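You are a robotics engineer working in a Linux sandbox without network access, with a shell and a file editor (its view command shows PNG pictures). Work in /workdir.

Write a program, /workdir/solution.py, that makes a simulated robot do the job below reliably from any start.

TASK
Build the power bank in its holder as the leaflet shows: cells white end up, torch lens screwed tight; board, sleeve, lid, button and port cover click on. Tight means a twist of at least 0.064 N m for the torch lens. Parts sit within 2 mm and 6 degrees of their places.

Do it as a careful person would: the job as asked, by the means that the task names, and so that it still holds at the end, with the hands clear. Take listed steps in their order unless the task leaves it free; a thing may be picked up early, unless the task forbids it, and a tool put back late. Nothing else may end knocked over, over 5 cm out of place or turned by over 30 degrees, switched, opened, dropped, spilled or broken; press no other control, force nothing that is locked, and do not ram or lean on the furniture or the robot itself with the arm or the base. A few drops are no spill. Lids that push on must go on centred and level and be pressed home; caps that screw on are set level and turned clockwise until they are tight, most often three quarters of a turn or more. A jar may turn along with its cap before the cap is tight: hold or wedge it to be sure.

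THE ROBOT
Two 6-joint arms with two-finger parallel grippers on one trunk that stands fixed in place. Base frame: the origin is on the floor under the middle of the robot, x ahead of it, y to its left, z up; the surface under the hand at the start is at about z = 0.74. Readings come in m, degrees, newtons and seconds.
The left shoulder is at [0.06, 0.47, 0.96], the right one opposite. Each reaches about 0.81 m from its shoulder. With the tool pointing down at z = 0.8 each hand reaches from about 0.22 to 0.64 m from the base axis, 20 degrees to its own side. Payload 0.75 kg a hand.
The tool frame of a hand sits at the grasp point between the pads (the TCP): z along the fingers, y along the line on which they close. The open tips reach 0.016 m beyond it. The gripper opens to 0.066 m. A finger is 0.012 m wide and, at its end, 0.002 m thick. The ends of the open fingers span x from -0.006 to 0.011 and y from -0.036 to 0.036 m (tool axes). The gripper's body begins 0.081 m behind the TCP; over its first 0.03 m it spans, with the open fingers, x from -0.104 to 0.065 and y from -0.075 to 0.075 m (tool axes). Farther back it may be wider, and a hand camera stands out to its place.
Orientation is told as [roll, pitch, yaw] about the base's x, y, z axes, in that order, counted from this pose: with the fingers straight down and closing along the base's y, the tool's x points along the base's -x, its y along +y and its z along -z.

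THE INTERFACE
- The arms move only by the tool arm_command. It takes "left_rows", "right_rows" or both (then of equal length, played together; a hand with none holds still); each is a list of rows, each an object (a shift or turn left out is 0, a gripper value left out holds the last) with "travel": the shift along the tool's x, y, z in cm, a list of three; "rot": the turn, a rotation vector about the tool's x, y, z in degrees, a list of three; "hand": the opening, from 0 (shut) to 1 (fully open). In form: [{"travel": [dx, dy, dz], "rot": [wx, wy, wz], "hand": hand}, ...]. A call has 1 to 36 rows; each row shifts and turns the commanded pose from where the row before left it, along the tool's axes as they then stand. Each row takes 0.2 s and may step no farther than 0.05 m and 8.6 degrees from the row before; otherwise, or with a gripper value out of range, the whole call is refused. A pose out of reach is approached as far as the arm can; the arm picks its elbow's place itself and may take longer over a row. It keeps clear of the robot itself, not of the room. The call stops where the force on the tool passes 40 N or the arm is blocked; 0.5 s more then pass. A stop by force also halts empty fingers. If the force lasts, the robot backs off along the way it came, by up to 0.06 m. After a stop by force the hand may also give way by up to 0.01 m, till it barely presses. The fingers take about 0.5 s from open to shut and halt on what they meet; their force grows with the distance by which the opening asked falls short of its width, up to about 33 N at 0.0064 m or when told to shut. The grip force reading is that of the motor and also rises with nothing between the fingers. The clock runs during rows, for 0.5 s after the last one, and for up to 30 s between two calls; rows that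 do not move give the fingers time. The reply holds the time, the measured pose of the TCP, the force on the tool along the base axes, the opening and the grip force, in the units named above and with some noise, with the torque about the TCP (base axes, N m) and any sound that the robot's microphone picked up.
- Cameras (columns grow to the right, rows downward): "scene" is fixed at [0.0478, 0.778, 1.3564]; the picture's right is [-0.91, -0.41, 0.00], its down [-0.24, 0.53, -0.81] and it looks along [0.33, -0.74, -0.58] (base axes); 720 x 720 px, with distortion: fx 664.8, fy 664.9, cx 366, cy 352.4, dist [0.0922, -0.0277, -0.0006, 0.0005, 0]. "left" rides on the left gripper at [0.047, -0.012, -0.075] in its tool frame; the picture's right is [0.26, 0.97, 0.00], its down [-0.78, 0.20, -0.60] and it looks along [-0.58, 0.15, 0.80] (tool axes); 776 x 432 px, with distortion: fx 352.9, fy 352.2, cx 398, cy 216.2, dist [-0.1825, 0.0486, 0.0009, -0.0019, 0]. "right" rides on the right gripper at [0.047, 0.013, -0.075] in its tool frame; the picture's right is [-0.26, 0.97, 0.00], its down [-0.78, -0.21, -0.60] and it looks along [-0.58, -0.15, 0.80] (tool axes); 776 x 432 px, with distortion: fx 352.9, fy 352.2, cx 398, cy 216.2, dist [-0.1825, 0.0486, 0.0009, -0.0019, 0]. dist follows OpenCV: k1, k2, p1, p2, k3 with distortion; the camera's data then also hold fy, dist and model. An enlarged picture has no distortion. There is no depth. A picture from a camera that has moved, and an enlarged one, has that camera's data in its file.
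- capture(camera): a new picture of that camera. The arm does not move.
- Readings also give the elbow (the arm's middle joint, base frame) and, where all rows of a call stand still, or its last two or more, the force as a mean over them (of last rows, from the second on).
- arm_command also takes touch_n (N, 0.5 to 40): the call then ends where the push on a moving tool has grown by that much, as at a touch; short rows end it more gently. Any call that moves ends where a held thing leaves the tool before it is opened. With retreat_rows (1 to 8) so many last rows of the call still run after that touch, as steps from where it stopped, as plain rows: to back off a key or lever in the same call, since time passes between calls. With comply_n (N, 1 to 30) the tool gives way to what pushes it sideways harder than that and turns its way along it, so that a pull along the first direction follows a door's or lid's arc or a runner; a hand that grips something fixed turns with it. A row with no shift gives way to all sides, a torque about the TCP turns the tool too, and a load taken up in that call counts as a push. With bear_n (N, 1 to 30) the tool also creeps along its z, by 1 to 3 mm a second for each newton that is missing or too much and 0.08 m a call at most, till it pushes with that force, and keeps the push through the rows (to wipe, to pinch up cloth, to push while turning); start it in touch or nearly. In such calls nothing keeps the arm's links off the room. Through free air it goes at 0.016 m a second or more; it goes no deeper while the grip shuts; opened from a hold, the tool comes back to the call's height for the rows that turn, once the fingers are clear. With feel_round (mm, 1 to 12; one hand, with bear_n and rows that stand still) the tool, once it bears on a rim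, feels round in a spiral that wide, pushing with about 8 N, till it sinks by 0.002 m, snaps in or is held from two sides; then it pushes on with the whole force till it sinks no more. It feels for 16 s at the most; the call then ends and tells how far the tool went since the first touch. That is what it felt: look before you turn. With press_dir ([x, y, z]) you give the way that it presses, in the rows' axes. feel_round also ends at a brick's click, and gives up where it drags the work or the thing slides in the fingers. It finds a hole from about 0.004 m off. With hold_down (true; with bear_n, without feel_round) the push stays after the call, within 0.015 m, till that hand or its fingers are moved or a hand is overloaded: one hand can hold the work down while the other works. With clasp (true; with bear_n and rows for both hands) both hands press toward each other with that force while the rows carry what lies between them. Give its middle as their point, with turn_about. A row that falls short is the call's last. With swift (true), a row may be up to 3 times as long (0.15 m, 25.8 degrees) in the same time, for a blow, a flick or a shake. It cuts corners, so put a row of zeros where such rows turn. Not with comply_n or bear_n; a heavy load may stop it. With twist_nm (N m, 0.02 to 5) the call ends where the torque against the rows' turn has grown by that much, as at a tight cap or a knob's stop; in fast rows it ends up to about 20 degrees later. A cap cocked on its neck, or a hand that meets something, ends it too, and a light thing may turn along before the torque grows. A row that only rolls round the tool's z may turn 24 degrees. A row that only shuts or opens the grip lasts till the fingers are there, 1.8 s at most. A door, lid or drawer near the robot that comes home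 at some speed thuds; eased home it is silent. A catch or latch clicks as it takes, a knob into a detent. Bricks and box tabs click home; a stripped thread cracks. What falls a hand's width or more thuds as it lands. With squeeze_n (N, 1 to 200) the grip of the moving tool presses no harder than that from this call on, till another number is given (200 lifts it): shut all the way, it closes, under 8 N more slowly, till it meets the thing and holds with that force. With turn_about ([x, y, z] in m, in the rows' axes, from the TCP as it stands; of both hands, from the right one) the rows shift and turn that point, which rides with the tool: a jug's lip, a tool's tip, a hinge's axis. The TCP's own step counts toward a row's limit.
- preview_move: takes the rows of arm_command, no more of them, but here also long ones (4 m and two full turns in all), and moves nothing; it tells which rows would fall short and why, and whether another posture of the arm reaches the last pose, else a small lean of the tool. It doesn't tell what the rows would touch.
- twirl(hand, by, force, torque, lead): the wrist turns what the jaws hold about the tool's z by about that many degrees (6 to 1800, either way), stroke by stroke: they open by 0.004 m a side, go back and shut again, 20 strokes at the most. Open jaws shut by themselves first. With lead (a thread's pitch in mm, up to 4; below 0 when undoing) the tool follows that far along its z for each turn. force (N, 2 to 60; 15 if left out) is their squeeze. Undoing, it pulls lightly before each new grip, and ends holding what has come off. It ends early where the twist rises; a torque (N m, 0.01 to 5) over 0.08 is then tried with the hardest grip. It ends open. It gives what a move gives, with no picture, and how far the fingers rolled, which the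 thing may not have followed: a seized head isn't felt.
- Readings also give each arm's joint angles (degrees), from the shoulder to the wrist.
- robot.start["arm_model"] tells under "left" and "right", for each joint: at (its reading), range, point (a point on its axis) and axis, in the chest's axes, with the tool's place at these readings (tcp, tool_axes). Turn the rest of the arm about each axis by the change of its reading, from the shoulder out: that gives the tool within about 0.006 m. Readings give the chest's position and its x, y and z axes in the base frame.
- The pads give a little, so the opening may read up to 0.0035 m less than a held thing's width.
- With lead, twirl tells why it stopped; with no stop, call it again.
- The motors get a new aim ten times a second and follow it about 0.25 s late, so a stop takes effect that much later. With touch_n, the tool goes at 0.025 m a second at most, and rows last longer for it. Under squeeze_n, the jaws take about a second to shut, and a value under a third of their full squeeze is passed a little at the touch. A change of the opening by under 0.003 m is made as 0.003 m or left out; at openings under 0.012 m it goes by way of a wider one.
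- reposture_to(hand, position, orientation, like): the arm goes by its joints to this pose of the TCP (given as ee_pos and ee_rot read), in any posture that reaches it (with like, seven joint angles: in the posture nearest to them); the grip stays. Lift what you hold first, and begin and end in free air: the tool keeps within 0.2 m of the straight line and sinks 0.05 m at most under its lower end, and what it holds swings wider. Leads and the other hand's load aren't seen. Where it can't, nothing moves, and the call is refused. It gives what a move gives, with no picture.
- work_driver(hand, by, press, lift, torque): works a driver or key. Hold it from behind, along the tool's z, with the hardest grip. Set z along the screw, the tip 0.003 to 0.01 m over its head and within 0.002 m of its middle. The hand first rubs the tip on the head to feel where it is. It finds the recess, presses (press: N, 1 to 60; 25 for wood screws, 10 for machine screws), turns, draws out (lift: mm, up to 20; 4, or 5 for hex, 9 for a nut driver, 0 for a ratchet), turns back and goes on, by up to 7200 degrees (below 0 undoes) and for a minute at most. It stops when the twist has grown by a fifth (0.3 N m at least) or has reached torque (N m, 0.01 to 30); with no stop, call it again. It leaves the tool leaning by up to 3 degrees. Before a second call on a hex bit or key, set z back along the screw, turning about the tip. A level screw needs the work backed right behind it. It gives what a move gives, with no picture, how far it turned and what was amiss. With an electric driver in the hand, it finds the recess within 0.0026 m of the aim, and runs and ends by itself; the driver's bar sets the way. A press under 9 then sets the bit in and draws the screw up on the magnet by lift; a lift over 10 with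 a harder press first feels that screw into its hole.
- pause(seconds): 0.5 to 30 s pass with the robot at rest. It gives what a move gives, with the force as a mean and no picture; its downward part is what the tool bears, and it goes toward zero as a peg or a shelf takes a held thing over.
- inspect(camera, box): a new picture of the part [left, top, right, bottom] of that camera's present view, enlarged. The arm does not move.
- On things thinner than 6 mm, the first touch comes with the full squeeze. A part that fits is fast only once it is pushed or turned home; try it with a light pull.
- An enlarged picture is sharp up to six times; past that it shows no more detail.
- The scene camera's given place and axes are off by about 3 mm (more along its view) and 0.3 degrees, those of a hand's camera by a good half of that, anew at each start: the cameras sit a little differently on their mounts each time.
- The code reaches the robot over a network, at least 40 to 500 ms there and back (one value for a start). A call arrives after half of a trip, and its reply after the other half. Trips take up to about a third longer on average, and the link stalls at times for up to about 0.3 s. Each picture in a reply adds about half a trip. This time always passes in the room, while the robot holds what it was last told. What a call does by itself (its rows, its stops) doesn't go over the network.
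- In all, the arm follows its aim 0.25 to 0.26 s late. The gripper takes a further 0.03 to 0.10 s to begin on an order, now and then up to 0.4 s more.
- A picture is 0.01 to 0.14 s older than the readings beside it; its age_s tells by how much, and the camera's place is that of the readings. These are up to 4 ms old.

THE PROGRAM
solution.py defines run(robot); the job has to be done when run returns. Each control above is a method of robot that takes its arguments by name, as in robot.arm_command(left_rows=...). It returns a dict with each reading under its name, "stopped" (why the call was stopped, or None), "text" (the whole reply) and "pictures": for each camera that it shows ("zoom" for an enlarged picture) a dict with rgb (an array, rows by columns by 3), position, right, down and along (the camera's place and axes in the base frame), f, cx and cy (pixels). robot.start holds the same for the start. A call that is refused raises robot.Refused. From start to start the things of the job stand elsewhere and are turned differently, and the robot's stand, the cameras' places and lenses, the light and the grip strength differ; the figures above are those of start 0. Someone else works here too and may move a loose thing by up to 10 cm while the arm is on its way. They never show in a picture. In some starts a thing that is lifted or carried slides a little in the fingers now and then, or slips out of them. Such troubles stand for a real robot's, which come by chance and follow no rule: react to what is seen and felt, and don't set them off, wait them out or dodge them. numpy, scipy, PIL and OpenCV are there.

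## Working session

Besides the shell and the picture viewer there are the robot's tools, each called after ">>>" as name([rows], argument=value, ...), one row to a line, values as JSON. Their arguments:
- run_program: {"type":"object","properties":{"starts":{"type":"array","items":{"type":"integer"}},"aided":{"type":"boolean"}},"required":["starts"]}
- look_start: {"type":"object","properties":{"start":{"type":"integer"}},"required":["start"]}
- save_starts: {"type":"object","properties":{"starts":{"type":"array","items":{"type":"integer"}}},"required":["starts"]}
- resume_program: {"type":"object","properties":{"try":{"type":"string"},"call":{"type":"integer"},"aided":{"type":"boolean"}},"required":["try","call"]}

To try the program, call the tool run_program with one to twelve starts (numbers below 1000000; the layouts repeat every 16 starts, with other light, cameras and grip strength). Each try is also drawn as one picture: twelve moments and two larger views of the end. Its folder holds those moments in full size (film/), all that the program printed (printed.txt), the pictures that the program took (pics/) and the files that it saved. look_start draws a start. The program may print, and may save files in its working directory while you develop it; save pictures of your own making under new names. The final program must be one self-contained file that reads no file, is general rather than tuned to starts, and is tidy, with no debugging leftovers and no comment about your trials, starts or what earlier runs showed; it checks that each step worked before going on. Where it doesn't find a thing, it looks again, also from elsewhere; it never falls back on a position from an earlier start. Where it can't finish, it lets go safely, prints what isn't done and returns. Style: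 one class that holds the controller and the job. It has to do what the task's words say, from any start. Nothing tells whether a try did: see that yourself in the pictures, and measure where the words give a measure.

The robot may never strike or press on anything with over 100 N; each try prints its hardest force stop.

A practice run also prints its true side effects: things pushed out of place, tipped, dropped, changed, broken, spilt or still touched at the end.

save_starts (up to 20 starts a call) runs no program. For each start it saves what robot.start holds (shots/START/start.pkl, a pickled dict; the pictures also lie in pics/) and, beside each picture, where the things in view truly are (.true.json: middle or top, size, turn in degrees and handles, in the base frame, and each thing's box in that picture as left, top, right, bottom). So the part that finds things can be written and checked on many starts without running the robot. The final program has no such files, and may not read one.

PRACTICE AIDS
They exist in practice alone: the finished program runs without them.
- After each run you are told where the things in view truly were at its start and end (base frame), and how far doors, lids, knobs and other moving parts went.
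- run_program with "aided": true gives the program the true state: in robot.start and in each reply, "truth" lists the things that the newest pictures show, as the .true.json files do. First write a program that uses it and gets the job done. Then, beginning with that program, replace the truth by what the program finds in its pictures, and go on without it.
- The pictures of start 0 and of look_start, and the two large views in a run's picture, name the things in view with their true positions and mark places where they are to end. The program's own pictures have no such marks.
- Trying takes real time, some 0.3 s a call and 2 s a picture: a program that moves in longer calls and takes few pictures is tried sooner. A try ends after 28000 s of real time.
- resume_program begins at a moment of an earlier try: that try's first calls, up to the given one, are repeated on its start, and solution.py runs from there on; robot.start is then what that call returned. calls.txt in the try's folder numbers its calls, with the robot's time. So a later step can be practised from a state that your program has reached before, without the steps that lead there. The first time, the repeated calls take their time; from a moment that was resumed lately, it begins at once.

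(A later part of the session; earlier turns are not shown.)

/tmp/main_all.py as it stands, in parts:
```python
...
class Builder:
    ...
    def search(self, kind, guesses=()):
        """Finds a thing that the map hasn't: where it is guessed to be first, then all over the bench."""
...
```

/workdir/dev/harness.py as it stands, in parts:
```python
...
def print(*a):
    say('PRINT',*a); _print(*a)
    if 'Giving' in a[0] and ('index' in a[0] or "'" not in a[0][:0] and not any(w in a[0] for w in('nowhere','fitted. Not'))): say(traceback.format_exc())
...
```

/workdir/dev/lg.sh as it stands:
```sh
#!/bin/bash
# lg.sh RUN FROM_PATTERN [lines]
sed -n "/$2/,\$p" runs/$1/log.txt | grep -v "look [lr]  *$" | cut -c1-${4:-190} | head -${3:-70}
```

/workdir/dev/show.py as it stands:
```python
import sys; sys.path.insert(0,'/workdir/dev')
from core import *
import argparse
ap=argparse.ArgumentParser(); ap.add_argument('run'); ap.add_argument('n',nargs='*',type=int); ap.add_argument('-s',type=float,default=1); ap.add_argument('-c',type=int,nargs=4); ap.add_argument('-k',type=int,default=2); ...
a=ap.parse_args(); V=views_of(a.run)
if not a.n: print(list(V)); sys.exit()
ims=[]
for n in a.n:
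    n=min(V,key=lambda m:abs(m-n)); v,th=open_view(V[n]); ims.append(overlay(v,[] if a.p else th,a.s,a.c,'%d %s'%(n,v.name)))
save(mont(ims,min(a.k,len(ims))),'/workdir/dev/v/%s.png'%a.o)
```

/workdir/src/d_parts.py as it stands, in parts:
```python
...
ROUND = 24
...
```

```bash
cd /workdir && cat > dev/g.sh <<'E'
#!/bin/bash
# g.sh RUN_DIR [cols] : main events
grep -E "PLAN|REL|SEC|PRINT|ROUND|FOUND|AUDIT|ends|thud|DRAG|refused" runs/$1/log.txt | sed 's/ cpu .*//' | cut -c1-${2:-150}
E
chmod +x dev/g.sh; dev/lg.sh 031_start80 "^263 378s PLAN" 40; dev/g.sh 031_start89 | sed -n 12,70p
```

```text
263 378s PLAN cell [534.2 378.3 743.3 -0.7 -0.8 -13.0] left direct cost 0.9 lean 0 at [0.0 0.0 59.0] cpu 0.5
266 384s look l deep?:0/0.00/0 cell:80/0.76/23 cell:78/0.88/3 
268 386s look l deep?:0/0.00/0 cell:77/0.82/0 
270 390s steer 2 [-1.8 -0.6 -0.7 0.0 0.3 -0.3] [0.5 -0.6 1.6 0.0 -0.3 0.1]
271 391s attach cell width 16.9 31.2
273 392s look l deep?:0/0.00/0 rack:65/1.00/16 cell:75/0.99/1 hand[-0.6 -0.0 0.6 -0.2 -1.2 -0.1]
276 398s look l deep:155/0.76/0 cell:91/0.80/6 hand[1.1 -2.0 2.7 19.8 20.9 1.9]
278 401s look l deep:83/0.69/0 cell:91/0.76/0 hand[1.3 -2.0 2.3 19.7 21.2 1.8]
280 404s look l deep:80/0.74/1 cell:82/0.74/5 hand[1.7 -2.8 3.6 21.1 22.0 2.3]
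   ! 283 ['heard: thud']
284 409s look l deep:127/0.83/1 cell?:67/0.09/8 
286 410s look l deep:140/0.89/1 cell:30/0.93/16 cell?:67/0.13/7 
PRINT Trying again: the cell isn't where it should be.
287 412s ROUND cell [465.4 99.5 753.1 0.0 0.0 -90.2]
291 421s look l deep:223/0.87/1 
293 424s look l deep:202/0.76/2 
295 426s look l deep:222/0.91/0 
298 433s look l deep:204/0.92/1 
301 438s look l deep:198/0.82/1 
301 438s FOUND [471.3 99.7 756.7 0.0 2.6 -90.2] cpu 2
301 438s PLAN cell [471.3 99.7 756.7 0.0 2.6 -90.2] NONE cpu 1.2
301 438s PLAN cell [529.6 414.7 743.7 -0.3 0.3 6.8] left direct cost 2.4 lean 8 at [0.0 0.0 59.0] cpu 0.5
304 445s look l cell:79/0.75/47 
306 447s look l cell:80/0.82/1 
307 449s steer 1 [0.5 1.2 0.5 -0.1 -0.1 0.3]
308 450s attach cell width 16.9 31.0
310 452s look l rack:117/1.00/16 cell:71/0.94/2 hand[0.1 0.0 0.8 -1.3 2.4 0.1]
313 458s look l deep:141/0.74/1 cell:71/0.94/0 hand[0.1 -0.1 0.7 -1.1 2.3 0.1]
315 460s look l deep:134/0.79/0 cell:71/0.99/0 hand[0.2 -0.1 0.5 -1.1 2.3 0.1]
317 461s look l deep:125/0.82/1 cell:71/0.92/0 hand[0.3 -0.1 0.4 -1.0 2.4 0.1]
    f 318 [-0.5 -1.0 19.7 -0.2 0.3 104.9] F [-1.9 0.4 0.8]
    f 319 [-0.4 -0.8 12.9 -0.1 0.3 105.1] F [0.8 0.2 0.6]
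    f 320 [-1.8 -2.3 9.8 -0.4 0.7 104.8] F [-3.6 3.5 0.1]
322 467s look l deep:132/0.77/6 cell?:55/0.95/1 cell?:64/0.53/11 
324 469s look l deep:149/0.74/2 cell?:53/0.92/1 cell?:64/0.48/12 
PRINT Trying again: the cell isn't where it should be.
325 470s ROUND cell [464.8 98.8 752.9 0.0 0.0 -90.2]
328 478s look l deep:203/0.82/3 
330 480s look l deep:165/0.81/6 
332 483s look l deep:191/0.87/2 cell?:82/0.30/2 
157 249s PLAN cell [385.4 224.3 739.0 -0.1 -0.2 -0.5] left direct cost 0.5 lean 0 at [0.0 0.0 59.0]
178 282s REL cell [-0.8 -0.2 -1.7 0.0 0.5 -0.0] 
178 282s PLAN cell [462.4 271.1 743.1 -0.2 -0.1 -0.1] left direct cost 0.3 lean 0 at [0.0 0.0 59.0]
199 312s REL cell [-0.7 -0.1 -1.5 0.0 0.2 0.0] 
199 312s PLAN cell [551.3 269.7 739.0 0.0 -0.2 0.1] left direct cost 0.3 lean 0 at [0.0 0.0 59.0]
220 339s REL cell [-1.3 0.2 0.2 -0.1 0.4 -0.0] 
220 339s PLAN cell [462.8 307.6 743.2 0.3 -0.3 -5.5] left direct cost 0.6 lean -8 at [0.0 0.0 59.0]
243 377s REL cell [-0.1 -1.2 0.7 -0.4 -0.2 0.0] 
243 377s PLAN cell [498.7 309.3 742.3 -0.2 -0.1 -6.6] left direct cost 1.1 lean 0 at [0.0 0.0 59.0]
   ! 264 ['heard: thud, thud']
PRINT Trying again: the cell isn't where it should be.
268 417s ROUND cell [468.7 81.3 752.9 0.0 0.0 -89.7]
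281 444s FOUND [474.8 81.6 756.6 0.2 3.0 -89.7]
281 444s PLAN cell [474.8 81.6 756.6 0.2 3.0 -89.7] NONE
281 444s PLAN cell [494.1 343.7 743.2 -0.2 -0.2 -4.2] left direct cost 2.9 lean -8 at [0.0 0.0 59.0]
302 478s REL cell [-0.3 -1.5 1.1 -0.4 -0.1 0.0] 
302 478s PLAN cell [474.8 81.6 756.6 0.2 3.0 -89.7] NONE
302 478s PLAN cell [493.3 379.6 743.7 -0.8 -0.2 -0.4] left direct cost 0.8 lean 0 at [0.0 0.0 59.0]
PRINT Trying again: the cell isn't where it should be.
325 514s ROUND cell [465.6 102.2 752.8 0.0 0.0 -89.7]
339 541s FOUND [471.9 102.7 757.1 0.1 3.0 -89.6]
339 541s PLAN cell [471.9 102.7 757.1 0.1 3.0 -89.6] NONE
339 541s PLAN cell [473.7 81.5 755.7 0.2 2.5 -89.7] NONE
339 541s PLAN cell [319.6 445.8 739.5 0.0 -0.1 0.0] left direct cost 2.6 lean -8 at [0.0 0.0 59.0]
362 582s REL cell [-0.2 -1.6 1.2 -0.1 -0.1 0.0] 
362 582s PLAN cell [472.6 102.9 757.7 0.1 3.3 -89.6] NONE
362 582s PLAN cell [469.4 80.9 760.5 0.1 2.3 -89.5] NONE
PRINT Trying again: no hand can bring the cell to its place.
363 586s ROUND cell [464.7 123.4 752.8 0.0 0.0 -89.7]
375 608s FOUND [465.7 129.2 765.4 -1.8 2.3 -88.7]
375 608s PLAN cell [465.7 129.2 765.4 -1.8 2.3 -88.7] left direct cost 1.1 lean 0 at [0.0 0.0 59.0]
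PRINT Trying again: the cell isn't where it should be.
381 620s ROUND cell [465.0 121.5 752.7 0.0 0.0 -89.7]
393 642s FOUND [465.8 128.5 764.9 -1.2 2.3 -89.2]
393 642s PLAN cell [465.8 128.5 764.9 -1.2 2.3 -89.2] left direct cost 1.4 lean -16 at [0.0 0.0 58.8]
PRINT Trying again: the fingers missed the cell.
404 661s ROUND cell [464.7 119.9 752.7 0.0 0.0 -89.7]
416 683s FOUND [472.9 114.8 756.6 -2.0 2.6 -89.7]
416 683s PLAN cell [472.9 114.8 756.6 -2.0 2.6 -89.7] NONE
416 683s PLAN cell [463.4 75.1 765.7 1.4 2.7 -87.3] left direct cost 3.5 lean -8 at [0.0 0.0 59.0]
PRINT Trying again: the fingers missed the cell.
427 704s ROUND cell [459.3 79.7 761.9 -0.0 0.3 -96.7]
438 721s FOUND [461.3 62.6 763.3 -0.5 0.2 -106.0]
438 721s PLAN cell [472.5 115.2 756.4 -1.9 2.5 -89.7] NONE
438 721s PLAN cell [461.3 62.6 763.3 -0.5 0.2 -106.0] left direct cost 4.1 lean -24 at [0.0 0.0 58.6]
PRINT Trying again: the cell isn't where it should be.
444 733s ROUND cell [461.3 62.6 763.3 -0.5 0.2 -106.0]
455 750s FOUND [463.0 60.3 766.6 -0.7 -0.7 -111.5]
455 750s PLAN cell [472.3 115.5 756.4 -1.9 2.5 -89.7] NONE
455 750s PLAN cell [463.0 60.3 766.6 -0.7 -0.7 -111.5] left direct cost 3.6 lean 8 at [0.0 0.0 59.0]
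PRINT Trying again: the fingers missed the cell.
464 770s ROUND cell [463.7 57.0 761.3 0.5 -0.1 -119.7]
475 789s FOUND [463.2 59.0 765.4 -1.4 -1.0 -126.5]
475 789s PLAN cell [472.3 115.4 756.3 -1.9 2.5 -89.7] NONE
475 789s PLAN cell [463.2 59.0 765.4 -1.4 -1.0 -126.5] left direct cost 4.8 lean -32 at [-0.0 0.0 58.3]
PRINT Trying again: the fingers missed the cell.
486 808s ROUND cell [461.1 62.0 760.6 -4.3 -2.3 -126.4]
497 827s FOUND [462.6 59.3 766.9 -1.6 -1.4 -134.7]
497 827s PLAN cell [472.1 115.6 756.3 -1.9 2.5 -89.7] NONE
```

```bash
cd /workdir && sed -n 272,288p runs/031_start80/calls.txt; cat dev/k23.py | head -30; python3 dev/show.py runs/031_start80 273 276 278 280 284 286 -k 3 -s 0.7
```

```text
272 392.4 s arm_command
273 392.4 s capture
274 393.4 s reposture_to
275 398.2 s arm_command
276 398.3 s capture
277 400.6 s arm_command
278 400.7 s capture
279 403.6 s arm_command
280 403.7 s capture
281 405.8 s arm_command
282 407.4 s arm_command
283 408.8 s arm_command
284 408.8 s capture
285 410.2 s arm_command
286 410.3 s capture
287 411.9 s arm_command
288 412.8 s reposture_to
import sys; sys.path.insert(0,'/workdir/dev')
from core import *
def aims(d):
    T=loadall(d+'/tape.pkl'); st=T[0][3]; aim={h:read_pose(st,h) for h in HANDS}; out=[]
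    chest=pose(np.array(st['chest axes']).T,st['chest position']); sh={h:apply(chest,st['arm_model'][h]['point'][1]) for h in HANDS}
    for n,name,kw,r in T[1:]:
        if name=='reposture_to':
            ro,pi,ya=np.array(kw['orientation'])*DEG; aim[kw['hand']]=pose(rot_z(ya)@rot_y(pi)@rot_x(ro)@DOWN,kw['position'])
        if name=='arm_command':
            for h in HANDS:
                rows=kw.get(h+'_rows')
                if not rows: continue
                for row in rows: aim[h]=aim[h]@pose(rotation(np.round(row['rot'],2)*DEG),np.round(row['travel'],2)/100)
                out.append(Record(n=n,h=h,rows=rows,aim=aim[h],read=read_pose(r,h),sh=sh[h],r=r))
    return out
if __name__=='__main__':
    for c in aims(sys.argv[1]):
        if int(sys.argv[2])<=c.n<=int(sys.argv[3]):
            qa,qr=joints_for(c.sh,c.aim),joints_for(c.sh,c.read); dr,fr=looseness(c.sh,qr)
            print(c.n,len(c.rows),'aim',fmt(c.aim[:3,3]*1000),'read',fmt(c.read[:3,3]*1000),'read-aim q',np.round((qr-qa)/DEG,2),'model sh %.2f %.2f'%((dr[1]-fr[1])/DEG,(dr[1]+fr[1])/DEG),'q1 %.0f'%(qr[1]/DEG))
```

View /workdir/dev/v/a.png

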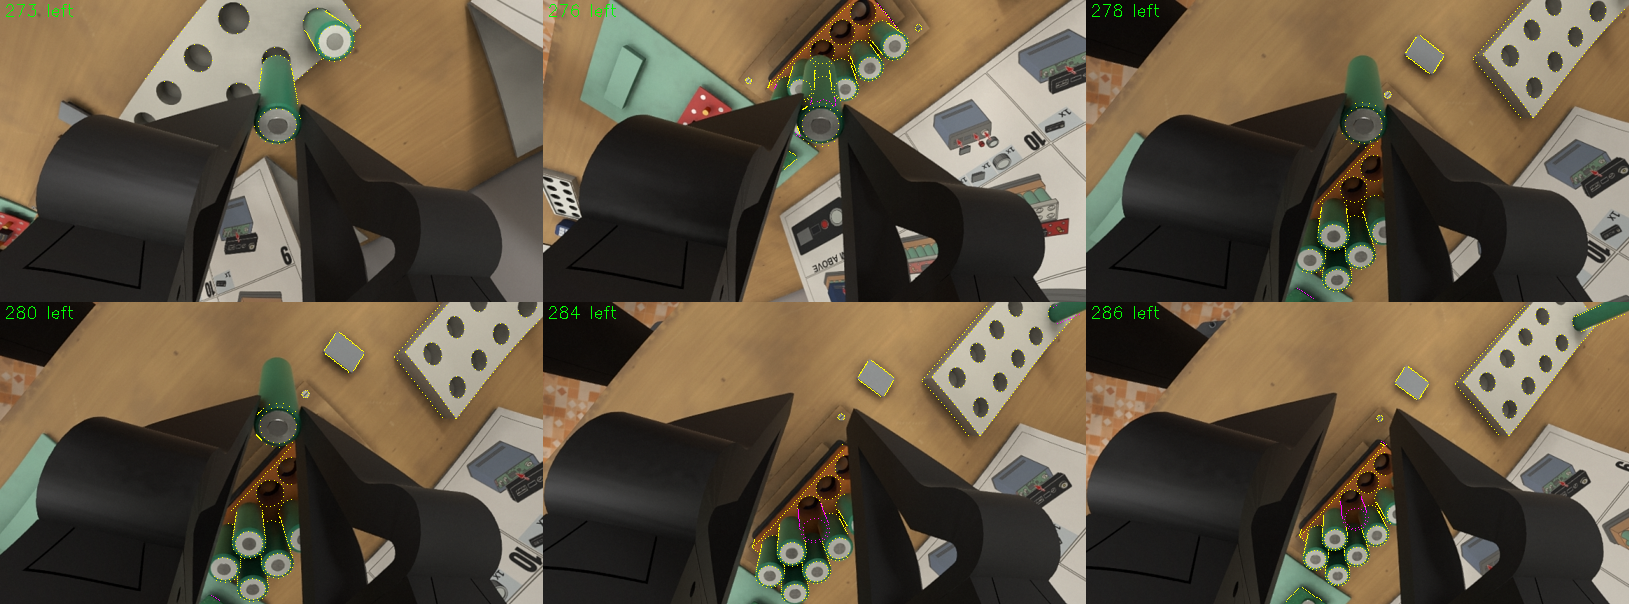

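```bash
cd /workdir && cat src/c_vision.py; cat dev/k14.py; cat dev/h1.py | head -40
```

```text
# ---------------------------------------------------------------- fitting shapes to pictures

EDGE_NOISE, EDGE_BLOAT = 0.7, 0.25
WIDE_SEARCH = 0.008


def make_view(picture, screens):
    """A picture with the solids (camera axes) that block its sight."""
    rgb = np.ascontiguousarray(picture["rgb"], np.uint8)
    return Record(rgb=rgb, f=np.array([picture["f"], picture.get("fy", picture["f"])]),
                  centre=np.array([picture["cx"], picture["cy"]]), dist=np.array(picture.get("dist", np.zeros(5)), float),
                  size=np.array(rgb.shape[1::-1]), pose=None, screens=screens, tones=None)


def to_pixels(view, local):
    """Pixels of points in the camera's axes; those outside the lens's field land far outside the picture."""
    xy = local[..., :2] / np.maximum(local[..., 2:], 1e-4)
    x, y = xy[..., 0], xy[..., 1]
    k1, k2, p1, p2, k3 = view.dist
    r = np.minimum(x * x + y * y, 3.0)
    gain = 1 + r * (k1 + r * (k2 + r * k3))
    bent = np.stack([x * gain + 2 * p1 * x * y + p2 * (r + 2 * x * x), y * gain + p1 * (r + 2 * y * y) + 2 * p2 * x * y], -1)
    return np.clip(bent * view.f + view.centre, -9999, 9999)


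def to_rays(view, pixels):
    """The directions of pixels in the camera's axes."""
    rays = np.concatenate([(pixels - view.centre) / view.f, np.ones(pixels.shape[:-1] + (1,))], -1)
    for _ in range(12):
        rays[..., :2] += (pixels - to_pixels(view, rays)) / view.f
    return unit(rays)


def project(view, points):
    return to_pixels(view, apply(inverse(view.pose), points))


def in_picture(view, pixels, border=2):
    return ((pixels >= border) & (pixels <= view.size - 1 - border)).all(-1)


def sample(image, pixels):
    flat = pixels.reshape(-1, 2).astype(np.float32)
    columns = 512
    grid = np.zeros((-(-len(flat) // columns) * columns or columns, 2), np.float32)
    grid[:len(flat)] = flat
    out = cv2.remap(image, grid.reshape(-1, columns, 2), None, cv2.INTER_LINEAR, borderMode=cv2.BORDER_REPLICATE)
    return out.reshape(len(grid), -1)[:len(flat)].reshape(pixels.shape[:-1] + image.shape[2:])


def placed_solids(body, grow=0.0):
    R, p = body.pose[:3, :3], body.pose[:3, 3]
    return [(s.normals @ R.T, s.offsets + grow + s.normals @ R.T @ p) for s in body.shape if s.kind == "solid"]


def clearance(points, solids):
    """About how far the nearest point stays from the solids; below 0 where one is inside."""
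    return min([(points @ normals.T - offsets).max(1).min() for normals, offsets in solids], default=1.0)


def blocked(points, eye, solids):
    """Whether the line from each point to the eye passes through one of the convex solids."""
    hidden = np.zeros(len(points), bool)
    for normals, offsets in solids:
        start, end = points @ normals.T - offsets, normals @ eye - offsets
        near = ~((start > 0) & (end > 0)).any(1) & ~hidden
        if near.any():
            start = start[near]
            with np.errstate(divide="ignore", invalid="ignore"):
                t = start / (start - end)
            hidden[near] = np.where(start > 0, t, 0).max(1) < np.where(end > 0, t, 1).min(1)
    return hidden


def out_of_sight(view, points, solids):
    return blocked(points, view.pose[:3, 3], solids) | blocked(apply(inverse(view.pose), points), np.zeros(3), view.screens)


def outline(view, body, others=()):
    """The points of a body's edges that the other solids leave in view, with their pixels, outward directions and tints."""
    eye = apply(inverse(body.pose), view.pose[:3, 3])
    found = []
    for number, piece in enumerate(body.shape):
        if piece.kind == "edge":
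            sight = unit(eye - piece.point)
            facing, other = (sight * piece.face).sum(1) > 0.04, (sight * piece.other).sum(1) > 0
            for crease, tint in enumerate(piece.tints):
                rows = np.flatnonzero(facing & (other == bool(crease)))
                if tint is not None and len(rows):
                    found.append((piece.point[rows], piece.out[rows], np.cross(piece.face[rows], piece.out[rows]), tint, number, rows))
        elif piece.kind == "flank":
            toward = raised((eye - piece.axis)[:, :2], 0)
            cosine = np.minimum(piece.radius / np.linalg.norm(toward, axis=1, keepdims=True), 1)
            for sign in (1, -1):
                out = unit(toward) * cosine + sign * np.cross(UP, unit(toward)) * np.sqrt(1 - cosine ** 2)
                rows = np.flatnonzero((cosine[:, 0] < 0.8) & ((out * np.sign(piece.axis))[:, :2] > -0.05).all(1))
                if len(rows):
                    found.append(((piece.axis + piece.radius * out)[rows], out[rows], np.tile(UP, (len(rows), 1)), piece.tints[0], number, rows))
    if not found:
        return None
    local, out, along = (np.vstack([f[k] for f in found]) for k in range(3))
    tint = np.vstack([np.tile(f[3], (len(f[0]), 1)) for f in found]).astype(np.float32)
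    piece = np.concatenate([np.full(len(f[0]), f[4]) for f in found])
    row = np.concatenate([f[5] for f in found])
    points = apply(body.pose, local)
    pixels = project(view, points)
    keep = ~blocked(points, view.pose[:3, 3], placed_solids(body, -0.2 * MM))
    whole = keep.sum()
    keep &= in_picture(view, pixels, 4)
    keep[keep] = ~out_of_sight(view, points[keep], others)
    if not keep.any():
        return None
    local, out, along, pixels = local[keep], out[keep], along[keep], pixels[keep]
    tangent = unit(project(view, apply(body.pose, local + 1e-5 * along)) - pixels)
    normal = np.c_[-tangent[:, 1], tangent[:, 0]]
    normal *= np.sign((normal * (project(view, apply(body.pose, local + 1e-5 * out)) - pixels)).sum(1))[:, None]
    return Record(local=local, pixels=pixels, normal=normal, tint=tint[keep], piece=piece[keep], row=row[keep], out=out, whole=whole)


def find_edges(view, edges, reach):
    """How far along its normal each edge truly lies, in pixels, and how sure that is (0 to 1)."""
    steps = np.arange(-np.ceil(reach) - 2, np.ceil(reach) + 2.1, 0.5)
    tangent = np.c_[-edges.normal[:, 1], edges.normal[:, 0]]
    line = edges.pixels[:, None] + steps[:, None] * edges.normal[:, None]
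    profile = sum(sample(view.rgb, line + k * tangent[:, None]).astype(np.float32) for k in (-1, 0, 1)) / 3
    level = (np.log(profile + 12) * edges.tint[:, None]).sum(-1)
    drop = level[:, :-4] - level[:, 4:]
    drop = np.where((edges.tint == EITHER).all(1, keepdims=True), np.abs(drop), drop)
    peak = (drop[:, 1:-1] >= drop[:, :-2]) & (drop[:, 1:-1] > drop[:, 2:])
    merit = np.where(peak, np.sqrt(np.clip(drop[:, 1:-1], 0, 0.6)), 0) * np.exp(-0.5 * (steps[3:-3] / (0.7 * reach)) ** 2)
    rows = np.arange(len(profile))
    best = merit.argmax(1) + 1
    change = profile[:, :-4] - profile[:, 4:]
    slope = (change * change[rows, best][:, None]).sum(-1)
    around = np.clip(best[:, None] + np.arange(-1, 2), 1, slope.shape[1] - 2)
    top = around[rows, slope[rows[:, None], around].argmax(1)]
    a, b, c = (slope[rows, top + k] for k in (-1, 0, 1))
    offset = steps[top + 2] + 0.5 * np.clip(0.5 * (c - a) / np.maximum(2 * b - a - c, 1e-6), -1, 1)
    return offset, np.clip((drop[rows, best] - 0.03) / 0.07, 0, 1) * (merit.max(1) > 0)


def edge_motion(view, points, normal):
    """How each edge moves along its normal, in pixels, as its point shifts along the outer axes."""
    pixels = project(view, points)
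    return np.stack([((project(view, points + 1e-6 * e) - pixels) * normal).sum(1) * 1e6 for e in np.eye(3)], 1)


def fit(view, body, others, expected, spread, reaches=(5, 3, 2)):
    """Moves a body from where it stands till its edges lie on those in the picture.

    Gives its pose and covariance, how many edge points are in sight and the share of them that was found.
    """
    body = Record(shape=body.shape, pose=body.pose)
    firmness = np.linalg.inv(spread)
    for reach in reaches:
        edges = outline(view, body, others)
        if edges is None:
            return Record(pose=expected, twist=np.zeros(6), surprise=0.0, spread=spread, count=0, whole=1, share=0.0)
        offset, sure = find_edges(view, edges, reach)
        goal = (edges.pixels * edges.normal).sum(1) + offset
        groups = (edges.piece[:, None] == np.unique(edges.piece)).astype(float)
        bloat = np.zeros(groups.shape[1])
        for scale in (0.6 * reach, 0.4 * reach, 0.3 * reach):
            points = apply(body.pose, edges.local)
            miss = goal - (project(view, points) * edges.normal).sum(1)
            motion = edge_motion(view, points, edges.normal)
            J = np.c_[motion, np.cross(points - body.pose[:3, 3], motion)]
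            for _ in range(2):
                left = miss - groups @ bloat
                weight = sure / (1 + (left / scale) ** 2) ** 2 / EDGE_NOISE ** 2
                hold = weight @ groups + 1 / EDGE_BLOAT ** 2
                bloat = (weight * miss) @ groups / hold
            shared = (J * weight[:, None]).T @ groups
            H = (J * weight[:, None]).T @ J - (shared / hold) @ shared.T + firmness
            pull = J.T @ (weight * miss) - shared @ bloat + firmness @ difference(expected, body.pose)
            body.pose = nudged(body.pose, np.linalg.solve(H, pull))
    twist = difference(body.pose, expected)
    return Record(pose=body.pose, twist=twist, surprise=twist @ firmness @ twist, spread=np.linalg.inv(H), count=len(left),
                  whole=edges.whole, share=((sure > 0.3) & (np.abs(left) < 1.0)).mean())


def shift_scores(view, edges, radius):
    """How well the edges lie on the picture's for each shift of up to radius pixels."""
    pixels = np.round(edges.pixels).astype(int)
    low, high = np.maximum(pixels.min(0) - radius - 5, 0), pixels.max(0) + radius + 6
    logs = np.log(view.rgb[low[1]:high[1], low[0]:high[0]] + np.float32(12))
    score = np.zeros((2 * radius + 1, 2 * radius + 1), np.float32)
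    for tint in np.unique(edges.tint, axis=0):
        level = cv2.GaussianBlur(cv2.transform(logs, tint[None]), (0, 0), 0.8)
        dx, dy = cv2.Sobel(level, cv2.CV_32F, 1, 0) / 8, cv2.Sobel(level, cv2.CV_32F, 0, 1) / 8
        soft = np.sqrt(dx ** 2 + dy ** 2 + 0.04 ** 2)
        slope = cv2.copyMakeBorder(cv2.GaussianBlur(cv2.merge([dx / soft, dy / soft]), (0, 0), 1.5), *[radius] * 4, cv2.BORDER_CONSTANT, value=0)
        rows = (edges.tint == tint).all(1)
        for (u, v), normal in zip(pixels[rows] - low, edges.normal[rows].astype(np.float32)):
            rise = slope[v:v + 2 * radius + 1, u:u + 2 * radius + 1] @ normal
            score += np.abs(rise) if tuple(tint) == EITHER else -rise
    return score / (len(pixels) + 5)


def rough_fits(view, body, others, spread):
    """The few poses, within the given spread, at which the body's edges lie about on those in the picture."""
    variances, axes = np.linalg.eigh(spread[3:, 3:])
    turn, along = np.sqrt(variances[2]), spread[:, 3:] @ axes[:, 2]
    steps = int(2.2 * turn / (4 * DEG))
    rest = spread - np.outer(along, along) / (turn ** 2 + (2 * DEG) ** 2)
    peaks = []
    for angle in np.arange(-steps, steps + 1) * 4 * DEG:
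        guess = Record(shape=body.shape, pose=nudged(body.pose, along / turn ** 2 * angle))
        edges = outline(view, guess, others)
        if edges is None:
            continue
        middle = apply(guess.pose, edges.local.mean(0))
        J = edge_motion(view, np.array([middle, middle]), np.eye(2)) @ lever(guess.pose[:3, 3], middle)[:3]
        scatter = J @ rest @ J.T + np.eye(2)
        radius = int(min(3.5 * np.sqrt(np.linalg.eigvalsh(scatter)[1]), 90))
        if radius < 6 and not steps:
            break
        shifts = np.stack(np.meshgrid(*[np.arange(-radius, radius + 1.0)] * 2), -1)
        surprise = (shifts @ np.linalg.inv(scatter) * shifts).sum(-1) + (angle / turn) ** 2
        score = shift_scores(view, edges, radius) * np.exp(-0.02 * surprise)
        for _ in range(3 if np.trace(spread[:3, :3]) > WIDE_SEARCH ** 2 else 1):
            shift = shifts.reshape(-1, 2)[score.argmax()]
            peaks.append((score.max(), nudged(guess.pose, rest @ J.T @ np.linalg.solve(scatter, shift))))
            score[np.linalg.norm(shifts - shift, axis=-1) < 8] = -1
    poses = []
    for score, T in sorted(peaks, key=lambda peak: -peak[0]):
        if score > 0.65 * max(peak[0] for peak in peaks) and all(np.linalg.norm((T - P)[:3, 3]) > WIDE_SEARCH for P in poses):
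            poses.append(T)
    return poses[:3] or [body.pose]


# ---------------------------------------------------------------- the gripper

TIP = 0.016
TIP_MIDDLE = np.array([0.0025, 0.0, TIP])
TIP_HALF_WIDTH = 0.0055
FULL_OPENING = 0.066


def finger_solids(opening, grow=1.5 * MM):
    """Each finger as two convex solids in the tool's axes."""
    solids = []
    for sign in (1, -1):
        for planes in (
                [((0, 0, 1), (0, 0, TIP)), ((0, 0, -1), (0, 0, -0.081)),
                 ((0, -1, -0.07), (0, 1.0 * MM, TIP)), ((0, 1, 0.45), (0, 1.2 * MM, TIP)), ((0, 1, 0), (0, 0.026, 0)),
                 ((1, 0, 0.30), (0.008, 0, TIP)), ((-1, 0, 0.30), (-0.003, 0, TIP))],
                [((0, 0, 1), (0, 0, -0.038)), ((0, 0, -1), (0, 0, -0.081)), ((0, -1, 0), (0, 0.009, 0)),
                 ((0, 1, 0), (0, 0.026, 0)), ((1, 0, 0), (0.032, 0, 0)), ((1, 0, 0.9), (0.024, 0, -0.038)),
                 ((-1, 0, 0), (-0.030, 0, 0))]):
            normals = unit([n for n, _ in planes]) * (1, sign, 1)
            points = (np.array([p for _, p in planes]) + (0, opening / 2, 0)) * (1, sign, 1)
            solids.append((normals, (normals * points).sum(1) + grow))
    return solids


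def finger_screens(opening, mount):
    return [(n @ mount[:3, :3], d - n @ mount[:3, 3]) for n, d in finger_solids(opening)]


def finger_points(opening):
    points = []
    for back in (0, 0.004, 0.009, 0.015, 0.023, 0.032, 0.043, 0.055, 0.07, 0.085):
        half, thick = min(TIP_HALF_WIDTH + 0.29 * back + 0.008 * (back > 0.06), 0.031), min(0.002 + 0.42 * back, 0.026)
        points += [(TIP_MIDDLE[0] + x * half, side * (opening / 2 + y), TIP - back)
                   for x in (-1, 0, 1) for y in (0, thick) for side in (1, -1)]
    return np.array(points)


def grid_points(xs, ys, zs):
    return np.stack(np.meshgrid(xs, ys, zs), -1).reshape(-1, 3) * MM


BODY_POINTS = np.vstack([
    grid_points((-25, 0, 25), np.linspace(-76, 76, 11), (-81, -112)),
    grid_points((36, 52, 68), (-30, -15, 0, 15, 30), (-70, -88, -106)),
    grid_points((-50, -68, -86, -104), (-24, -8, 8, 24), (-102,)),
    grid_points((-115,), (-24, -8, 8, 24), (-125, -150, -175)),
    grid_points((-45, 45), (-40, 0, 40), (-130, -165, -200, -240))])
import sys; sys.path.insert(0,'/workdir/dev')
from core import *
for d in sys.argv[1:]:
    tape=loadall(d+'/tape.pkl'); last=None; grip=None
    for n,name,kw,r in tape:
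        if name=='arm_command':
            h='left' if 'left_rows' in kw else 'right'
            if kw[h+'_rows'][0].get('hand')==0: grip=(n,r['t'],r[h+'_ee_pos'])
            if 'left the tool' in r['text']: print(d,n,'t',r['t'],'rows',len(kw[h+'_rows']),r['stopped'][:30],'from',last[h+'_ee_pos'],'to',r[h+'_ee_pos'],'w',r[h+'_width'],'grip',grip,[l for l in r['text'].split('\n') if 'heard' in l])
        if name!='capture': last=r
import sys; sys.path.insert(0,'/workdir/dev')
from offline import *
def restore(d,name):
    n,state,reply=pickle.load(open(d+'/ck_%s.pkl'%name,'rb'))
    t=Tape(d); b=Builder.__new__(Builder); b.__dict__.update(state); b.robot=t; b.reply=reply
    for th in b.things: th.shape=SHAPES[th.kind]
    b.snapped=False
    return n,t,b
if __name__=='__main__':
  ims=[]
  for s in sys.argv[1:]:
    d='runs/028_start'+s; n,t,b=restore(d,'blue'); h=b.all_of('holder')[0]
    for k in [k for k in t.V if k>n][:2]:
        arm=t.seek(b,k); v=b.look(arm); print(s,k,h.seen and (h.seen.count,round(h.seen.share,2),round(h.seen.surprise),fmt(h.seen.twist*U6)))
    e=outline(v,h,b.solids([h])); c=e.pixels.mean(0).astype(int); x0=int(np.clip(c[0]-130,0,776-260)); y0=int(np.clip(c[1]-108,0,432-216))
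    ims.append(overlay(v,[h],3,(x0,y0,x0+260,y0+216),s))
  save(mont(ims,2))
```

```bash
cd /workdir && cat > dev/k25.py <<'E'
import sys,re,numpy as np
for d in sys.argv[1:]:
    last=None; kind=None; seq=[]
    def flush():
        if len(seq)>1:
            H=np.array([s[2] for s in seq]); J=np.diff(np.vstack([np.zeros(6),H]),axis=0)
            big=(np.linalg.norm(J[:,:3],axis=1)>2.5)|(np.linalg.norm(J[:,3:5] if kind in('cell','lens','button') else J[:,3:],axis=1)>6)
            for i in np.flatnonzero(big)[:2]:
                print(d[-2:],kind,'n',seq[i][0],'i',i,'jump',np.round(J[i],1).tolist(),'|',' '.join(s[1] for s in seq[max(i-1,0):i+3]),'| end',H[-1].tolist())
    for l in open(d+'/log.txt'):
        m=re.search(r'attach (\w+)',l)
        if m: flush(); kind=m.group(1); seq=[]
        m=re.search(r'^(\d+) .*look .* hand\[(.*)\]',l)
        if m:
            own=re.findall(kind+r'(\??:\S+)',l)
            seq.append((int(m.group(1)),'|'.join(own),np.array(m.group(2).split(),float)))
    flush()
E
python3 dev/k25.py runs/031_* | cut -c1-220
```

```text
80 cell n 254 i 1 jump [1.4, -2.3, -0.2, 23.3, 16.8, 1.5] | :78/0.73/31|:81/0.99/1 :89/0.82/5 :80/0.97/6 :80/0.85/0 | end [-0.3, -0.3, -0.2, -0.1, -1.3, 2.7]
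80 cell n 256 i 2 jump [-1.6, 2.5, 0.8, -23.2, -16.9, 1.1] | :89/0.82/5 :80/0.97/6 :80/0.85/0 | end [-0.3, -0.3, -0.2, -0.1, -1.3, 2.7]
80 cell n 276 i 1 jump [1.7, -2.0, 2.1, 20.0, 22.1, 2.0] | :75/0.99/1 :91/0.80/6 :91/0.76/0 :82/0.74/5 | end [1.7, -2.8, 3.6, 21.1, 22.0, 2.3]
83 red n 404 i 1 jump [1.0, 0.0, 4.7, 0.1, 3.6, -0.2] | :128/0.98/0 :133/0.95/14 :133/0.99/0 | end [0.4, -0.1, 4.8, 0.1, 4.0, -0.1]
84 cover n 793 i 0 jump [1.3, -0.7, 2.3, 0.0, 3.7, 0.2] | :51/1.00/5 :49/0.78/1 :59/1.00/2 | end [1.2, -0.7, -1.8, -0.2, -1.5, 0.2]
85 cover n 755 i 1 jump [-0.6, -0.1, -2.5, -0.0, 0.1, 0.1] | :49/0.82/1 :49/1.00/4 :51/1.00/2 :49/1.00/0 | end [0.0, -0.2, -2.2, -0.0, 1.9, 0.2]
85 button n 788 i 1 jump [0.7, -0.4, -2.4, -1.7, -1.2, -0.0] | :19/1.00/0 :20/1.00/1 :20/1.00/0 | end [0.5, -0.4, -1.6, -1.9, -1.2, -0.0]
86 cover n 768 i 1 jump [-0.2, -2.3, -1.0, 5.0, -0.1, 0.0] | :60/0.83/1 :62/0.98/6 :62/1.00/2 | end [-0.0, -3.1, -0.7, 6.1, -0.2, -0.1]
87 blue n 116 i 0 jump [-2.5, 0.1, -0.2, -0.2, -8.2, -0.1] | :112/1.00/5 :132/0.99/1 :132/0.97/0 | end [-3.2, 0.0, -0.7, -0.2, -10.9, -0.2]
87 cell n 408 i 3 jump [1.8, -0.2, -1.9, -0.5, -1.0, 0.9] | :79/0.76/8 :81/0.69/5 :77/0.68/7 :75/0.75/3 | end [-7.0, 1.2, -18.1, -12.7, -59.7, 5.3]
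87 cell n 433 i 8 jump [-2.6, 0.2, -0.8, -0.7, -6.4, -0.7] | :69/0.80/2 :47/0.85/0 :46/0.80/5 :45/0.82/6 | end [-7.0, 1.2, -18.1, -12.7, -59.7, 5.3]
87 sleeve n 1101 i 15 jump [2.3, 0.0, 5.7, 0.2, 0.6, -0.3] | :355/0.79/0 :328/0.75/28 :338/0.89/1 :338/0.88/0 | end [3.2, -0.0, 5.7, 0.0, -0.3, 0.2]
87 sleeve n 1155 i 3 jump [1.5, -0.0, 0.6, 0.1, 7.1, 0.4] | :365/0.79/0 :364/0.91/2 :368/0.87/0 :363/0.86/1 | end [-0.3, -0.1, 0.5, 0.6, 0.9, 0.7]
88 deep n 180 i 17 jump [0.0, 0.0, 4.4, 0.1, -0.1, -0.1] | :287/0.98/0 :278/0.93/12 :278/1.00/0 :278/1.00/0 | end [-0.7, 0.4, 3.7, -0.1, -2.3, -0.1]
88 cell n 400 i 2 jump [-2.0, 0.7, 1.6, 0.7, 2.0, 0.9] | :84/0.82/0 :82/0.74/2 :72/0.92/1 :82/0.74/1 | end [-2.4, 1.0, 0.6, -1.1, -2.5, 3.1]
89 cell n 255 i 1 jump [2.1, -3.1, 1.8, 22.9, 16.9, 1.6] | :78/0.78/39|:83/0.95/0 :85/0.82/5 ?:32/0.47/0 :83/0.78/0 | end [1.7, -2.8, 2.5, 23.2, 16.1, 1.5]
89 cell n 314 i 1 jump [3.0, -1.2, 3.4, 7.2, 26.5, 1.4] | :79/0.91/1 :79/0.81/4 :84/0.77/1|?:39/0.97/12 :79/0.77/0|?:38/0.87/13 | end [3.7, -1.1, 3.0, 6.1, 27.7, 1.3]
91 cell n 232 i 5 jump [1.5, 0.9, -3.7, 2.7, -7.8, 2.7] | :81/0.69/6 :87/0.83/2 :84/0.81/2 | end [-1.3, -0.2, -1.6, 2.3, -8.9, 3.5]
91 sleeve n 560 i 1 jump [-0.7, 0.1, 3.7, -0.4, 3.1, -0.3] | :405/1.00/0 :398/1.00/16 :397/0.94/0 :239/0.99/0 | end [-0.7, 0.0, 4.0, -0.6, 3.1, -0.3]
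```

```bash
cd /workdir && dev/g.sh 031_start87 | sed -n '/PLAN shallow/,$p'; dev/g.sh 031_start82 | sed -n '/PLAN shallow/,$p'
```

```text
592 915s PLAN shallow [462.3 -376.0 740.1 -0.1 -0.1 133.1] right relay [406.6 -40.0 740.0 0.0 0.0 75.0] cost 13.1 lean 0 at [0.0 0.0 7.2]
617 956s REL shallow [0.0 -0.5 0.2 0.1 0.2 -0.0] 
617 956s PLAN shallow [407.1 -40.1 740.2 -0.1 0.1 75.0] left direct cost 5.4 lean 40 at [15.0 0.0 6.9]
624 978s PLAN shallow [407.2 -40.1 740.0 -0.1 0.3 75.0] left direct cost 5.5 lean 40 at [30.0 0.0 6.9]
645 1005s REL shallow [-0.2 -0.6 -0.2 -0.2 0.3 -0.1] 
645 1005s PLAN red [552.5 -139.7 750.5 0.1 0.3 90.1] right relay [406.4 -60.0 740.0 0.0 0.0 60.0] cost 13.1 lean -8 at [-5.0 0.0 7.1]
672 1053s REL red [-0.5 -0.2 0.1 0.3 0.3 -0.0] 
672 1053s PLAN red [406.3 -60.6 740.1 -0.1 0.4 60.0] left direct cost 4.8 lean 40 at [0.0 0.0 7.3]
678 1073s PLAN red [406.3 -60.6 740.1 -0.1 0.4 60.0] left direct cost 4.8 lean 40 at [0.0 0.0 7.3]
701 1103s REL red [-0.4 -0.2 0.3 -1.2 0.5 0.2] 
701 1103s PLAN board [641.4 -139.5 746.4 0.0 0.0 -89.7] right relay [406.4 -40.0 740.0 0.0 0.0 -105.0] cost 19.5 lean 32 at [35.0 0.0 11.2]
730 1156s REL board [1.3 1.1 -0.1 0.3 -0.2 -0.4] 
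730 1156s PLAN board [407.1 -41.6 739.9 -0.2 -0.2 -105.4] left direct cost 5.1 lean 40 at [-15.0 0.0 4.0]
737 1179s PLAN board [406.9 -41.8 740.0 -0.2 -0.0 -105.5] left direct cost 5.1 lean 40 at [-15.0 0.0 4.0]
763 1212s REL board [0.0 -0.4 -0.6 -0.3 -0.1 0.5] snapped
763 1212s SEC board True [0.0 -0.4 -0.6 -0.3 -0.1 0.5]
763 1212s PLAN sleeve [589.0 -297.3 740.0 0.3 0.1 -3.6] right relay [406.3 -20.0 740.0 0.0 0.0 60.0] cost 12.4 lean -8 at [-0.0 0.0 74.0]
786 1254s REL sleeve [0.1 1.0 0.5 1.0 0.1 0.0] 
786 1254s PLAN sleeve [405.4 -19.4 740.5 0.4 0.9 60.0] left direct cost 5.1 lean 48 at [15.0 0.0 72.7]
792 1276s PLAN sleeve [405.8 -19.7 740.5 0.1 0.5 60.1] left direct cost 5.0 lean 48 at [15.0 0.0 72.7]
PRINT Trying again: the sleeve doesn't go in.
885 1407s REL sleeve [0.1 -0.2 0.2 -0.0 0.1 -0.0] 
886 1409s ROUND sleeve [406.5 -20.0 740.2 -0.1 0.0 60.0]
903 1449s FOUND [406.8 -19.2 739.8 -0.0 0.1 60.0]
903 1449s PLAN sleeve [406.8 -19.2 739.8 -0.0 0.1 60.0] left direct cost 7.3 lean 48 at [30.0 0.0 72.7]
PRINT Trying again: the sleeve doesn't go in.
999 1596s REL sleeve [0.0 -0.4 0.3 0.1 0.1 0.1] 
1000 1598s ROUND sleeve [406.5 19.9 740.3 -0.1 0.1 75.1]
1014 1628s FOUND [406.8 19.4 739.6 -0.0 0.3 75.0]
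1014 1628s PLAN sleeve [406.8 19.4 739.6 -0.0 0.3 75.0] left direct cost 7.9 lean -48 at [-15.0 0.0 72.7]
PRINT Trying again: the sleeve doesn't go in.
1109 1769s REL sleeve [-0.7 -0.7 -0.3 0.0 0.2 -0.0] 
1110 1771s ROUND sleeve [405.4 -40.7 739.7 0.0 0.2 -0.0]
1128 1812s FOUND [405.7 -40.5 740.1 -0.1 0.0 -0.1]
1128 1812s PLAN sleeve [405.7 -40.5 740.1 -0.1 0.0 -0.1] left direct cost 9.5 lean -48 at [-30.0 0.0 72.7]
PRINT Trying again: the sleeve doesn't go on.
1228 1978s REL sleeve [-0.4 0.0 -0.5 -0.0 0.2 0.1] 
1229 1980s ROUND sleeve [405.7 -40.0 739.5 -0.0 0.2 0.1]
1247 2021s FOUND [405.6 -39.8 740.2 -0.0 0.0 0.0]
1247 2021s PLAN sleeve [405.6 -39.8 740.2 -0.0 0.0 0.0] left direct cost 10.4 lean 48 at [-0.0 0.0 72.7]
PRINT Trying again: the sleeve doesn't go in.
1345 2184s REL sleeve [-0.7 -0.4 0.0 0.0 0.1 0.0] 
1346 2185s ROUND sleeve [405.8 39.3 740.0 -0.0 0.1 30.0]
1360 2216s FOUND [405.7 39.2 739.7 -0.1 0.3 29.9]
1360 2216s PLAN sleeve [405.7 39.2 739.7 -0.1 0.3 29.9] left direct cost 9.9 lean 40 at [30.0 0.0 73.1]
    s.carry=carry; part=carry.part; super().place(carry); say(s.t(),'REL',part.kind,fp(inverse(s.goal(carry.task))@part.pose),s.snapped*'snapped')
396 620s PLAN shallow [337.2 -239.8 739.6 -0.1 -0.1 96.4] right direct cost 2.8 lean 32 at [15.0 0.0 6.9]
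402 640s PLAN shallow [336.2 -240.0 739.6 -0.1 -0.1 96.3] right direct cost 2.8 lean 32 at [15.0 0.0 6.9]
427 683s REL shallow [0.3 -0.3 -0.4 0.3 -0.2 0.0] 
427 683s PLAN red [387.6 -79.5 750.4 0.0 0.0 90.0] left direct cost 3.2 lean -24 at [-5.0 0.0 7.3]
433 704s PLAN red [387.6 -79.4 750.4 0.0 0.0 90.0] left direct cost 3.2 lean -24 at [-0.0 0.0 7.3]
454 733s REL red [-0.5 -0.4 -0.1 -0.5 -0.1 -0.2] 
454 733s PLAN board [485.4 -137.2 744.4 6.2 -0.4 -61.5] left direct cost 8.7 lean -48 at [-30.0 0.0 4.0]
457 741s PLAN board [485.4 -137.2 744.4 6.2 -0.4 -61.5] left direct cost 8.7 lean -48 at [-30.0 0.0 4.0]
486 788s REL board [-0.4 -0.3 1.3 0.0 0.0 -0.1] 
500 811s SEC board True [-0.3 -0.1 0.1 0.1 0.1 0.1]
500 811s PLAN sleeve [551.9 -273.6 740.1 0.0 -0.3 92.6] right direct cost 3.0 lean 40 at [0.0 0.0 73.1]
506 833s PLAN sleeve [551.8 -273.7 740.1 0.0 -0.3 92.6] right direct cost 3.0 lean 40 at [0.0 0.0 73.1]
PRINT Trying again: the sleeve doesn't go on.
674 1055s REL sleeve [0.4 0.9 0.2 -0.1 0.1 0.2] 
675 1057s ROUND sleeve [247.0 -259.1 740.2 -0.2 0.0 60.2]
690 1089s FOUND [246.8 -258.8 740.1 -0.1 0.0 60.1]
690 1089s PLAN sleeve [246.8 -258.8 740.1 -0.1 0.0 60.1] right direct cost 4.3 lean 40 at [15.0 0.0 73.1]
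PRINT Trying again: the sleeve isn't where it should be.
696 1098s ROUND sleeve [246.9 -258.8 740.1 -0.1 0.0 60.1]
711 1130s FOUND [297.5 -306.0 739.9 -0.1 -0.0 73.3]
711 1130s PLAN sleeve [297.5 -306.0 739.9 -0.1 -0.0 73.3] right direct cost 4.9 lean -32 at [-15.0 0.0 73.4]
PRINT Trying again: the sleeve doesn't go in.
799 1275s REL sleeve [-0.1 -0.3 -0.0 -0.0 -0.2 0.2] 
800 1276s ROUND sleeve [248.1 -300.3 740.0 -0.0 -0.2 0.2]
815 1307s FOUND [247.5 -300.6 739.9 -0.1 0.1 0.3]
815 1307s PLAN sleeve [247.5 -300.6 739.9 -0.1 0.1 0.3] right direct cost 5.2 lean 32 at [15.0 0.0 73.4]
860 1373s REL sleeve [1.8 0.1 0.6 0.2 0.0 0.2] snapped
860 1373s SEC sleeve True [1.8 0.1 0.6 0.2 0.0 0.2]
860 1373s PLAN lid [428.6 -320.3 739.7 -0.2 -0.1 79.1] right direct cost 2.9 lean 32 at [15.0 0.0 11.6]
863 1377s PLAN lid [428.6 -320.3 739.7 -0.2 -0.1 79.1] right direct cost 2.9 lean 32 at [15.0 0.0 11.6]
895 1428s REL lid [0.8 -0.3 0.3 0.1 -0.2 0.0] snapped
895 1428s SEC lid True [0.8 -0.3 0.3 0.1 -0.2 0.0]
895 1428s PLAN lens [350.8 340.1 739.2 -0.1 0.3 -1.9] left direct cost 0.4 lean 0 at [0.0 0.0 8.2]
901 1449s PLAN lens [350.8 340.1 739.2 -0.1 0.3 -1.9] left direct cost 0.4 lean 0 at [0.0 0.0 8.2]
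923 1480s REL lens [1.0 -0.3 3.6 -0.2 -0.2 0.0] 
976 1612s SEC lens True [0.0 0.0 0.0 0.0 0.0 -0.0]
976 1612s PLAN cover [613.2 345.3 739.5 1.0 2.6 73.2] left direct cost 14.8 lean 32 at [0.0 0.0 6.9]
979 1618s PLAN cover [613.2 345.3 739.5 1.0 2.6 73.2] left direct cost 14.8 lean 32 at [0.0 0.0 6.9]
1127 1806s REL cover [-0.2 0.2 3.3 0.0 -0.3 0.4] 
1141 1830s SEC cover True [-0.4 -1.3 2.9 -5.3 -1.7 -0.3]
1141 1830s PLAN button [316.7 198.4 740.2 0.1 -0.4 -11.2] left direct cost 1.1 lean 0 at [0.0 0.0 6.7]
1144 1835s PLAN button [316.7 198.4 740.2 0.1 -0.4 -11.2] left direct cost 1.1 lean 0 at [0.0 0.0 6.7]
1167 1866s REL button [-0.9 -0.1 1.0 -0.0 0.3 -0.0] snapped
1167 1866s SEC button True [-0.9 -0.1 1.0 -0.0 0.3 -0.0]
PRINT The power bank is built.
```

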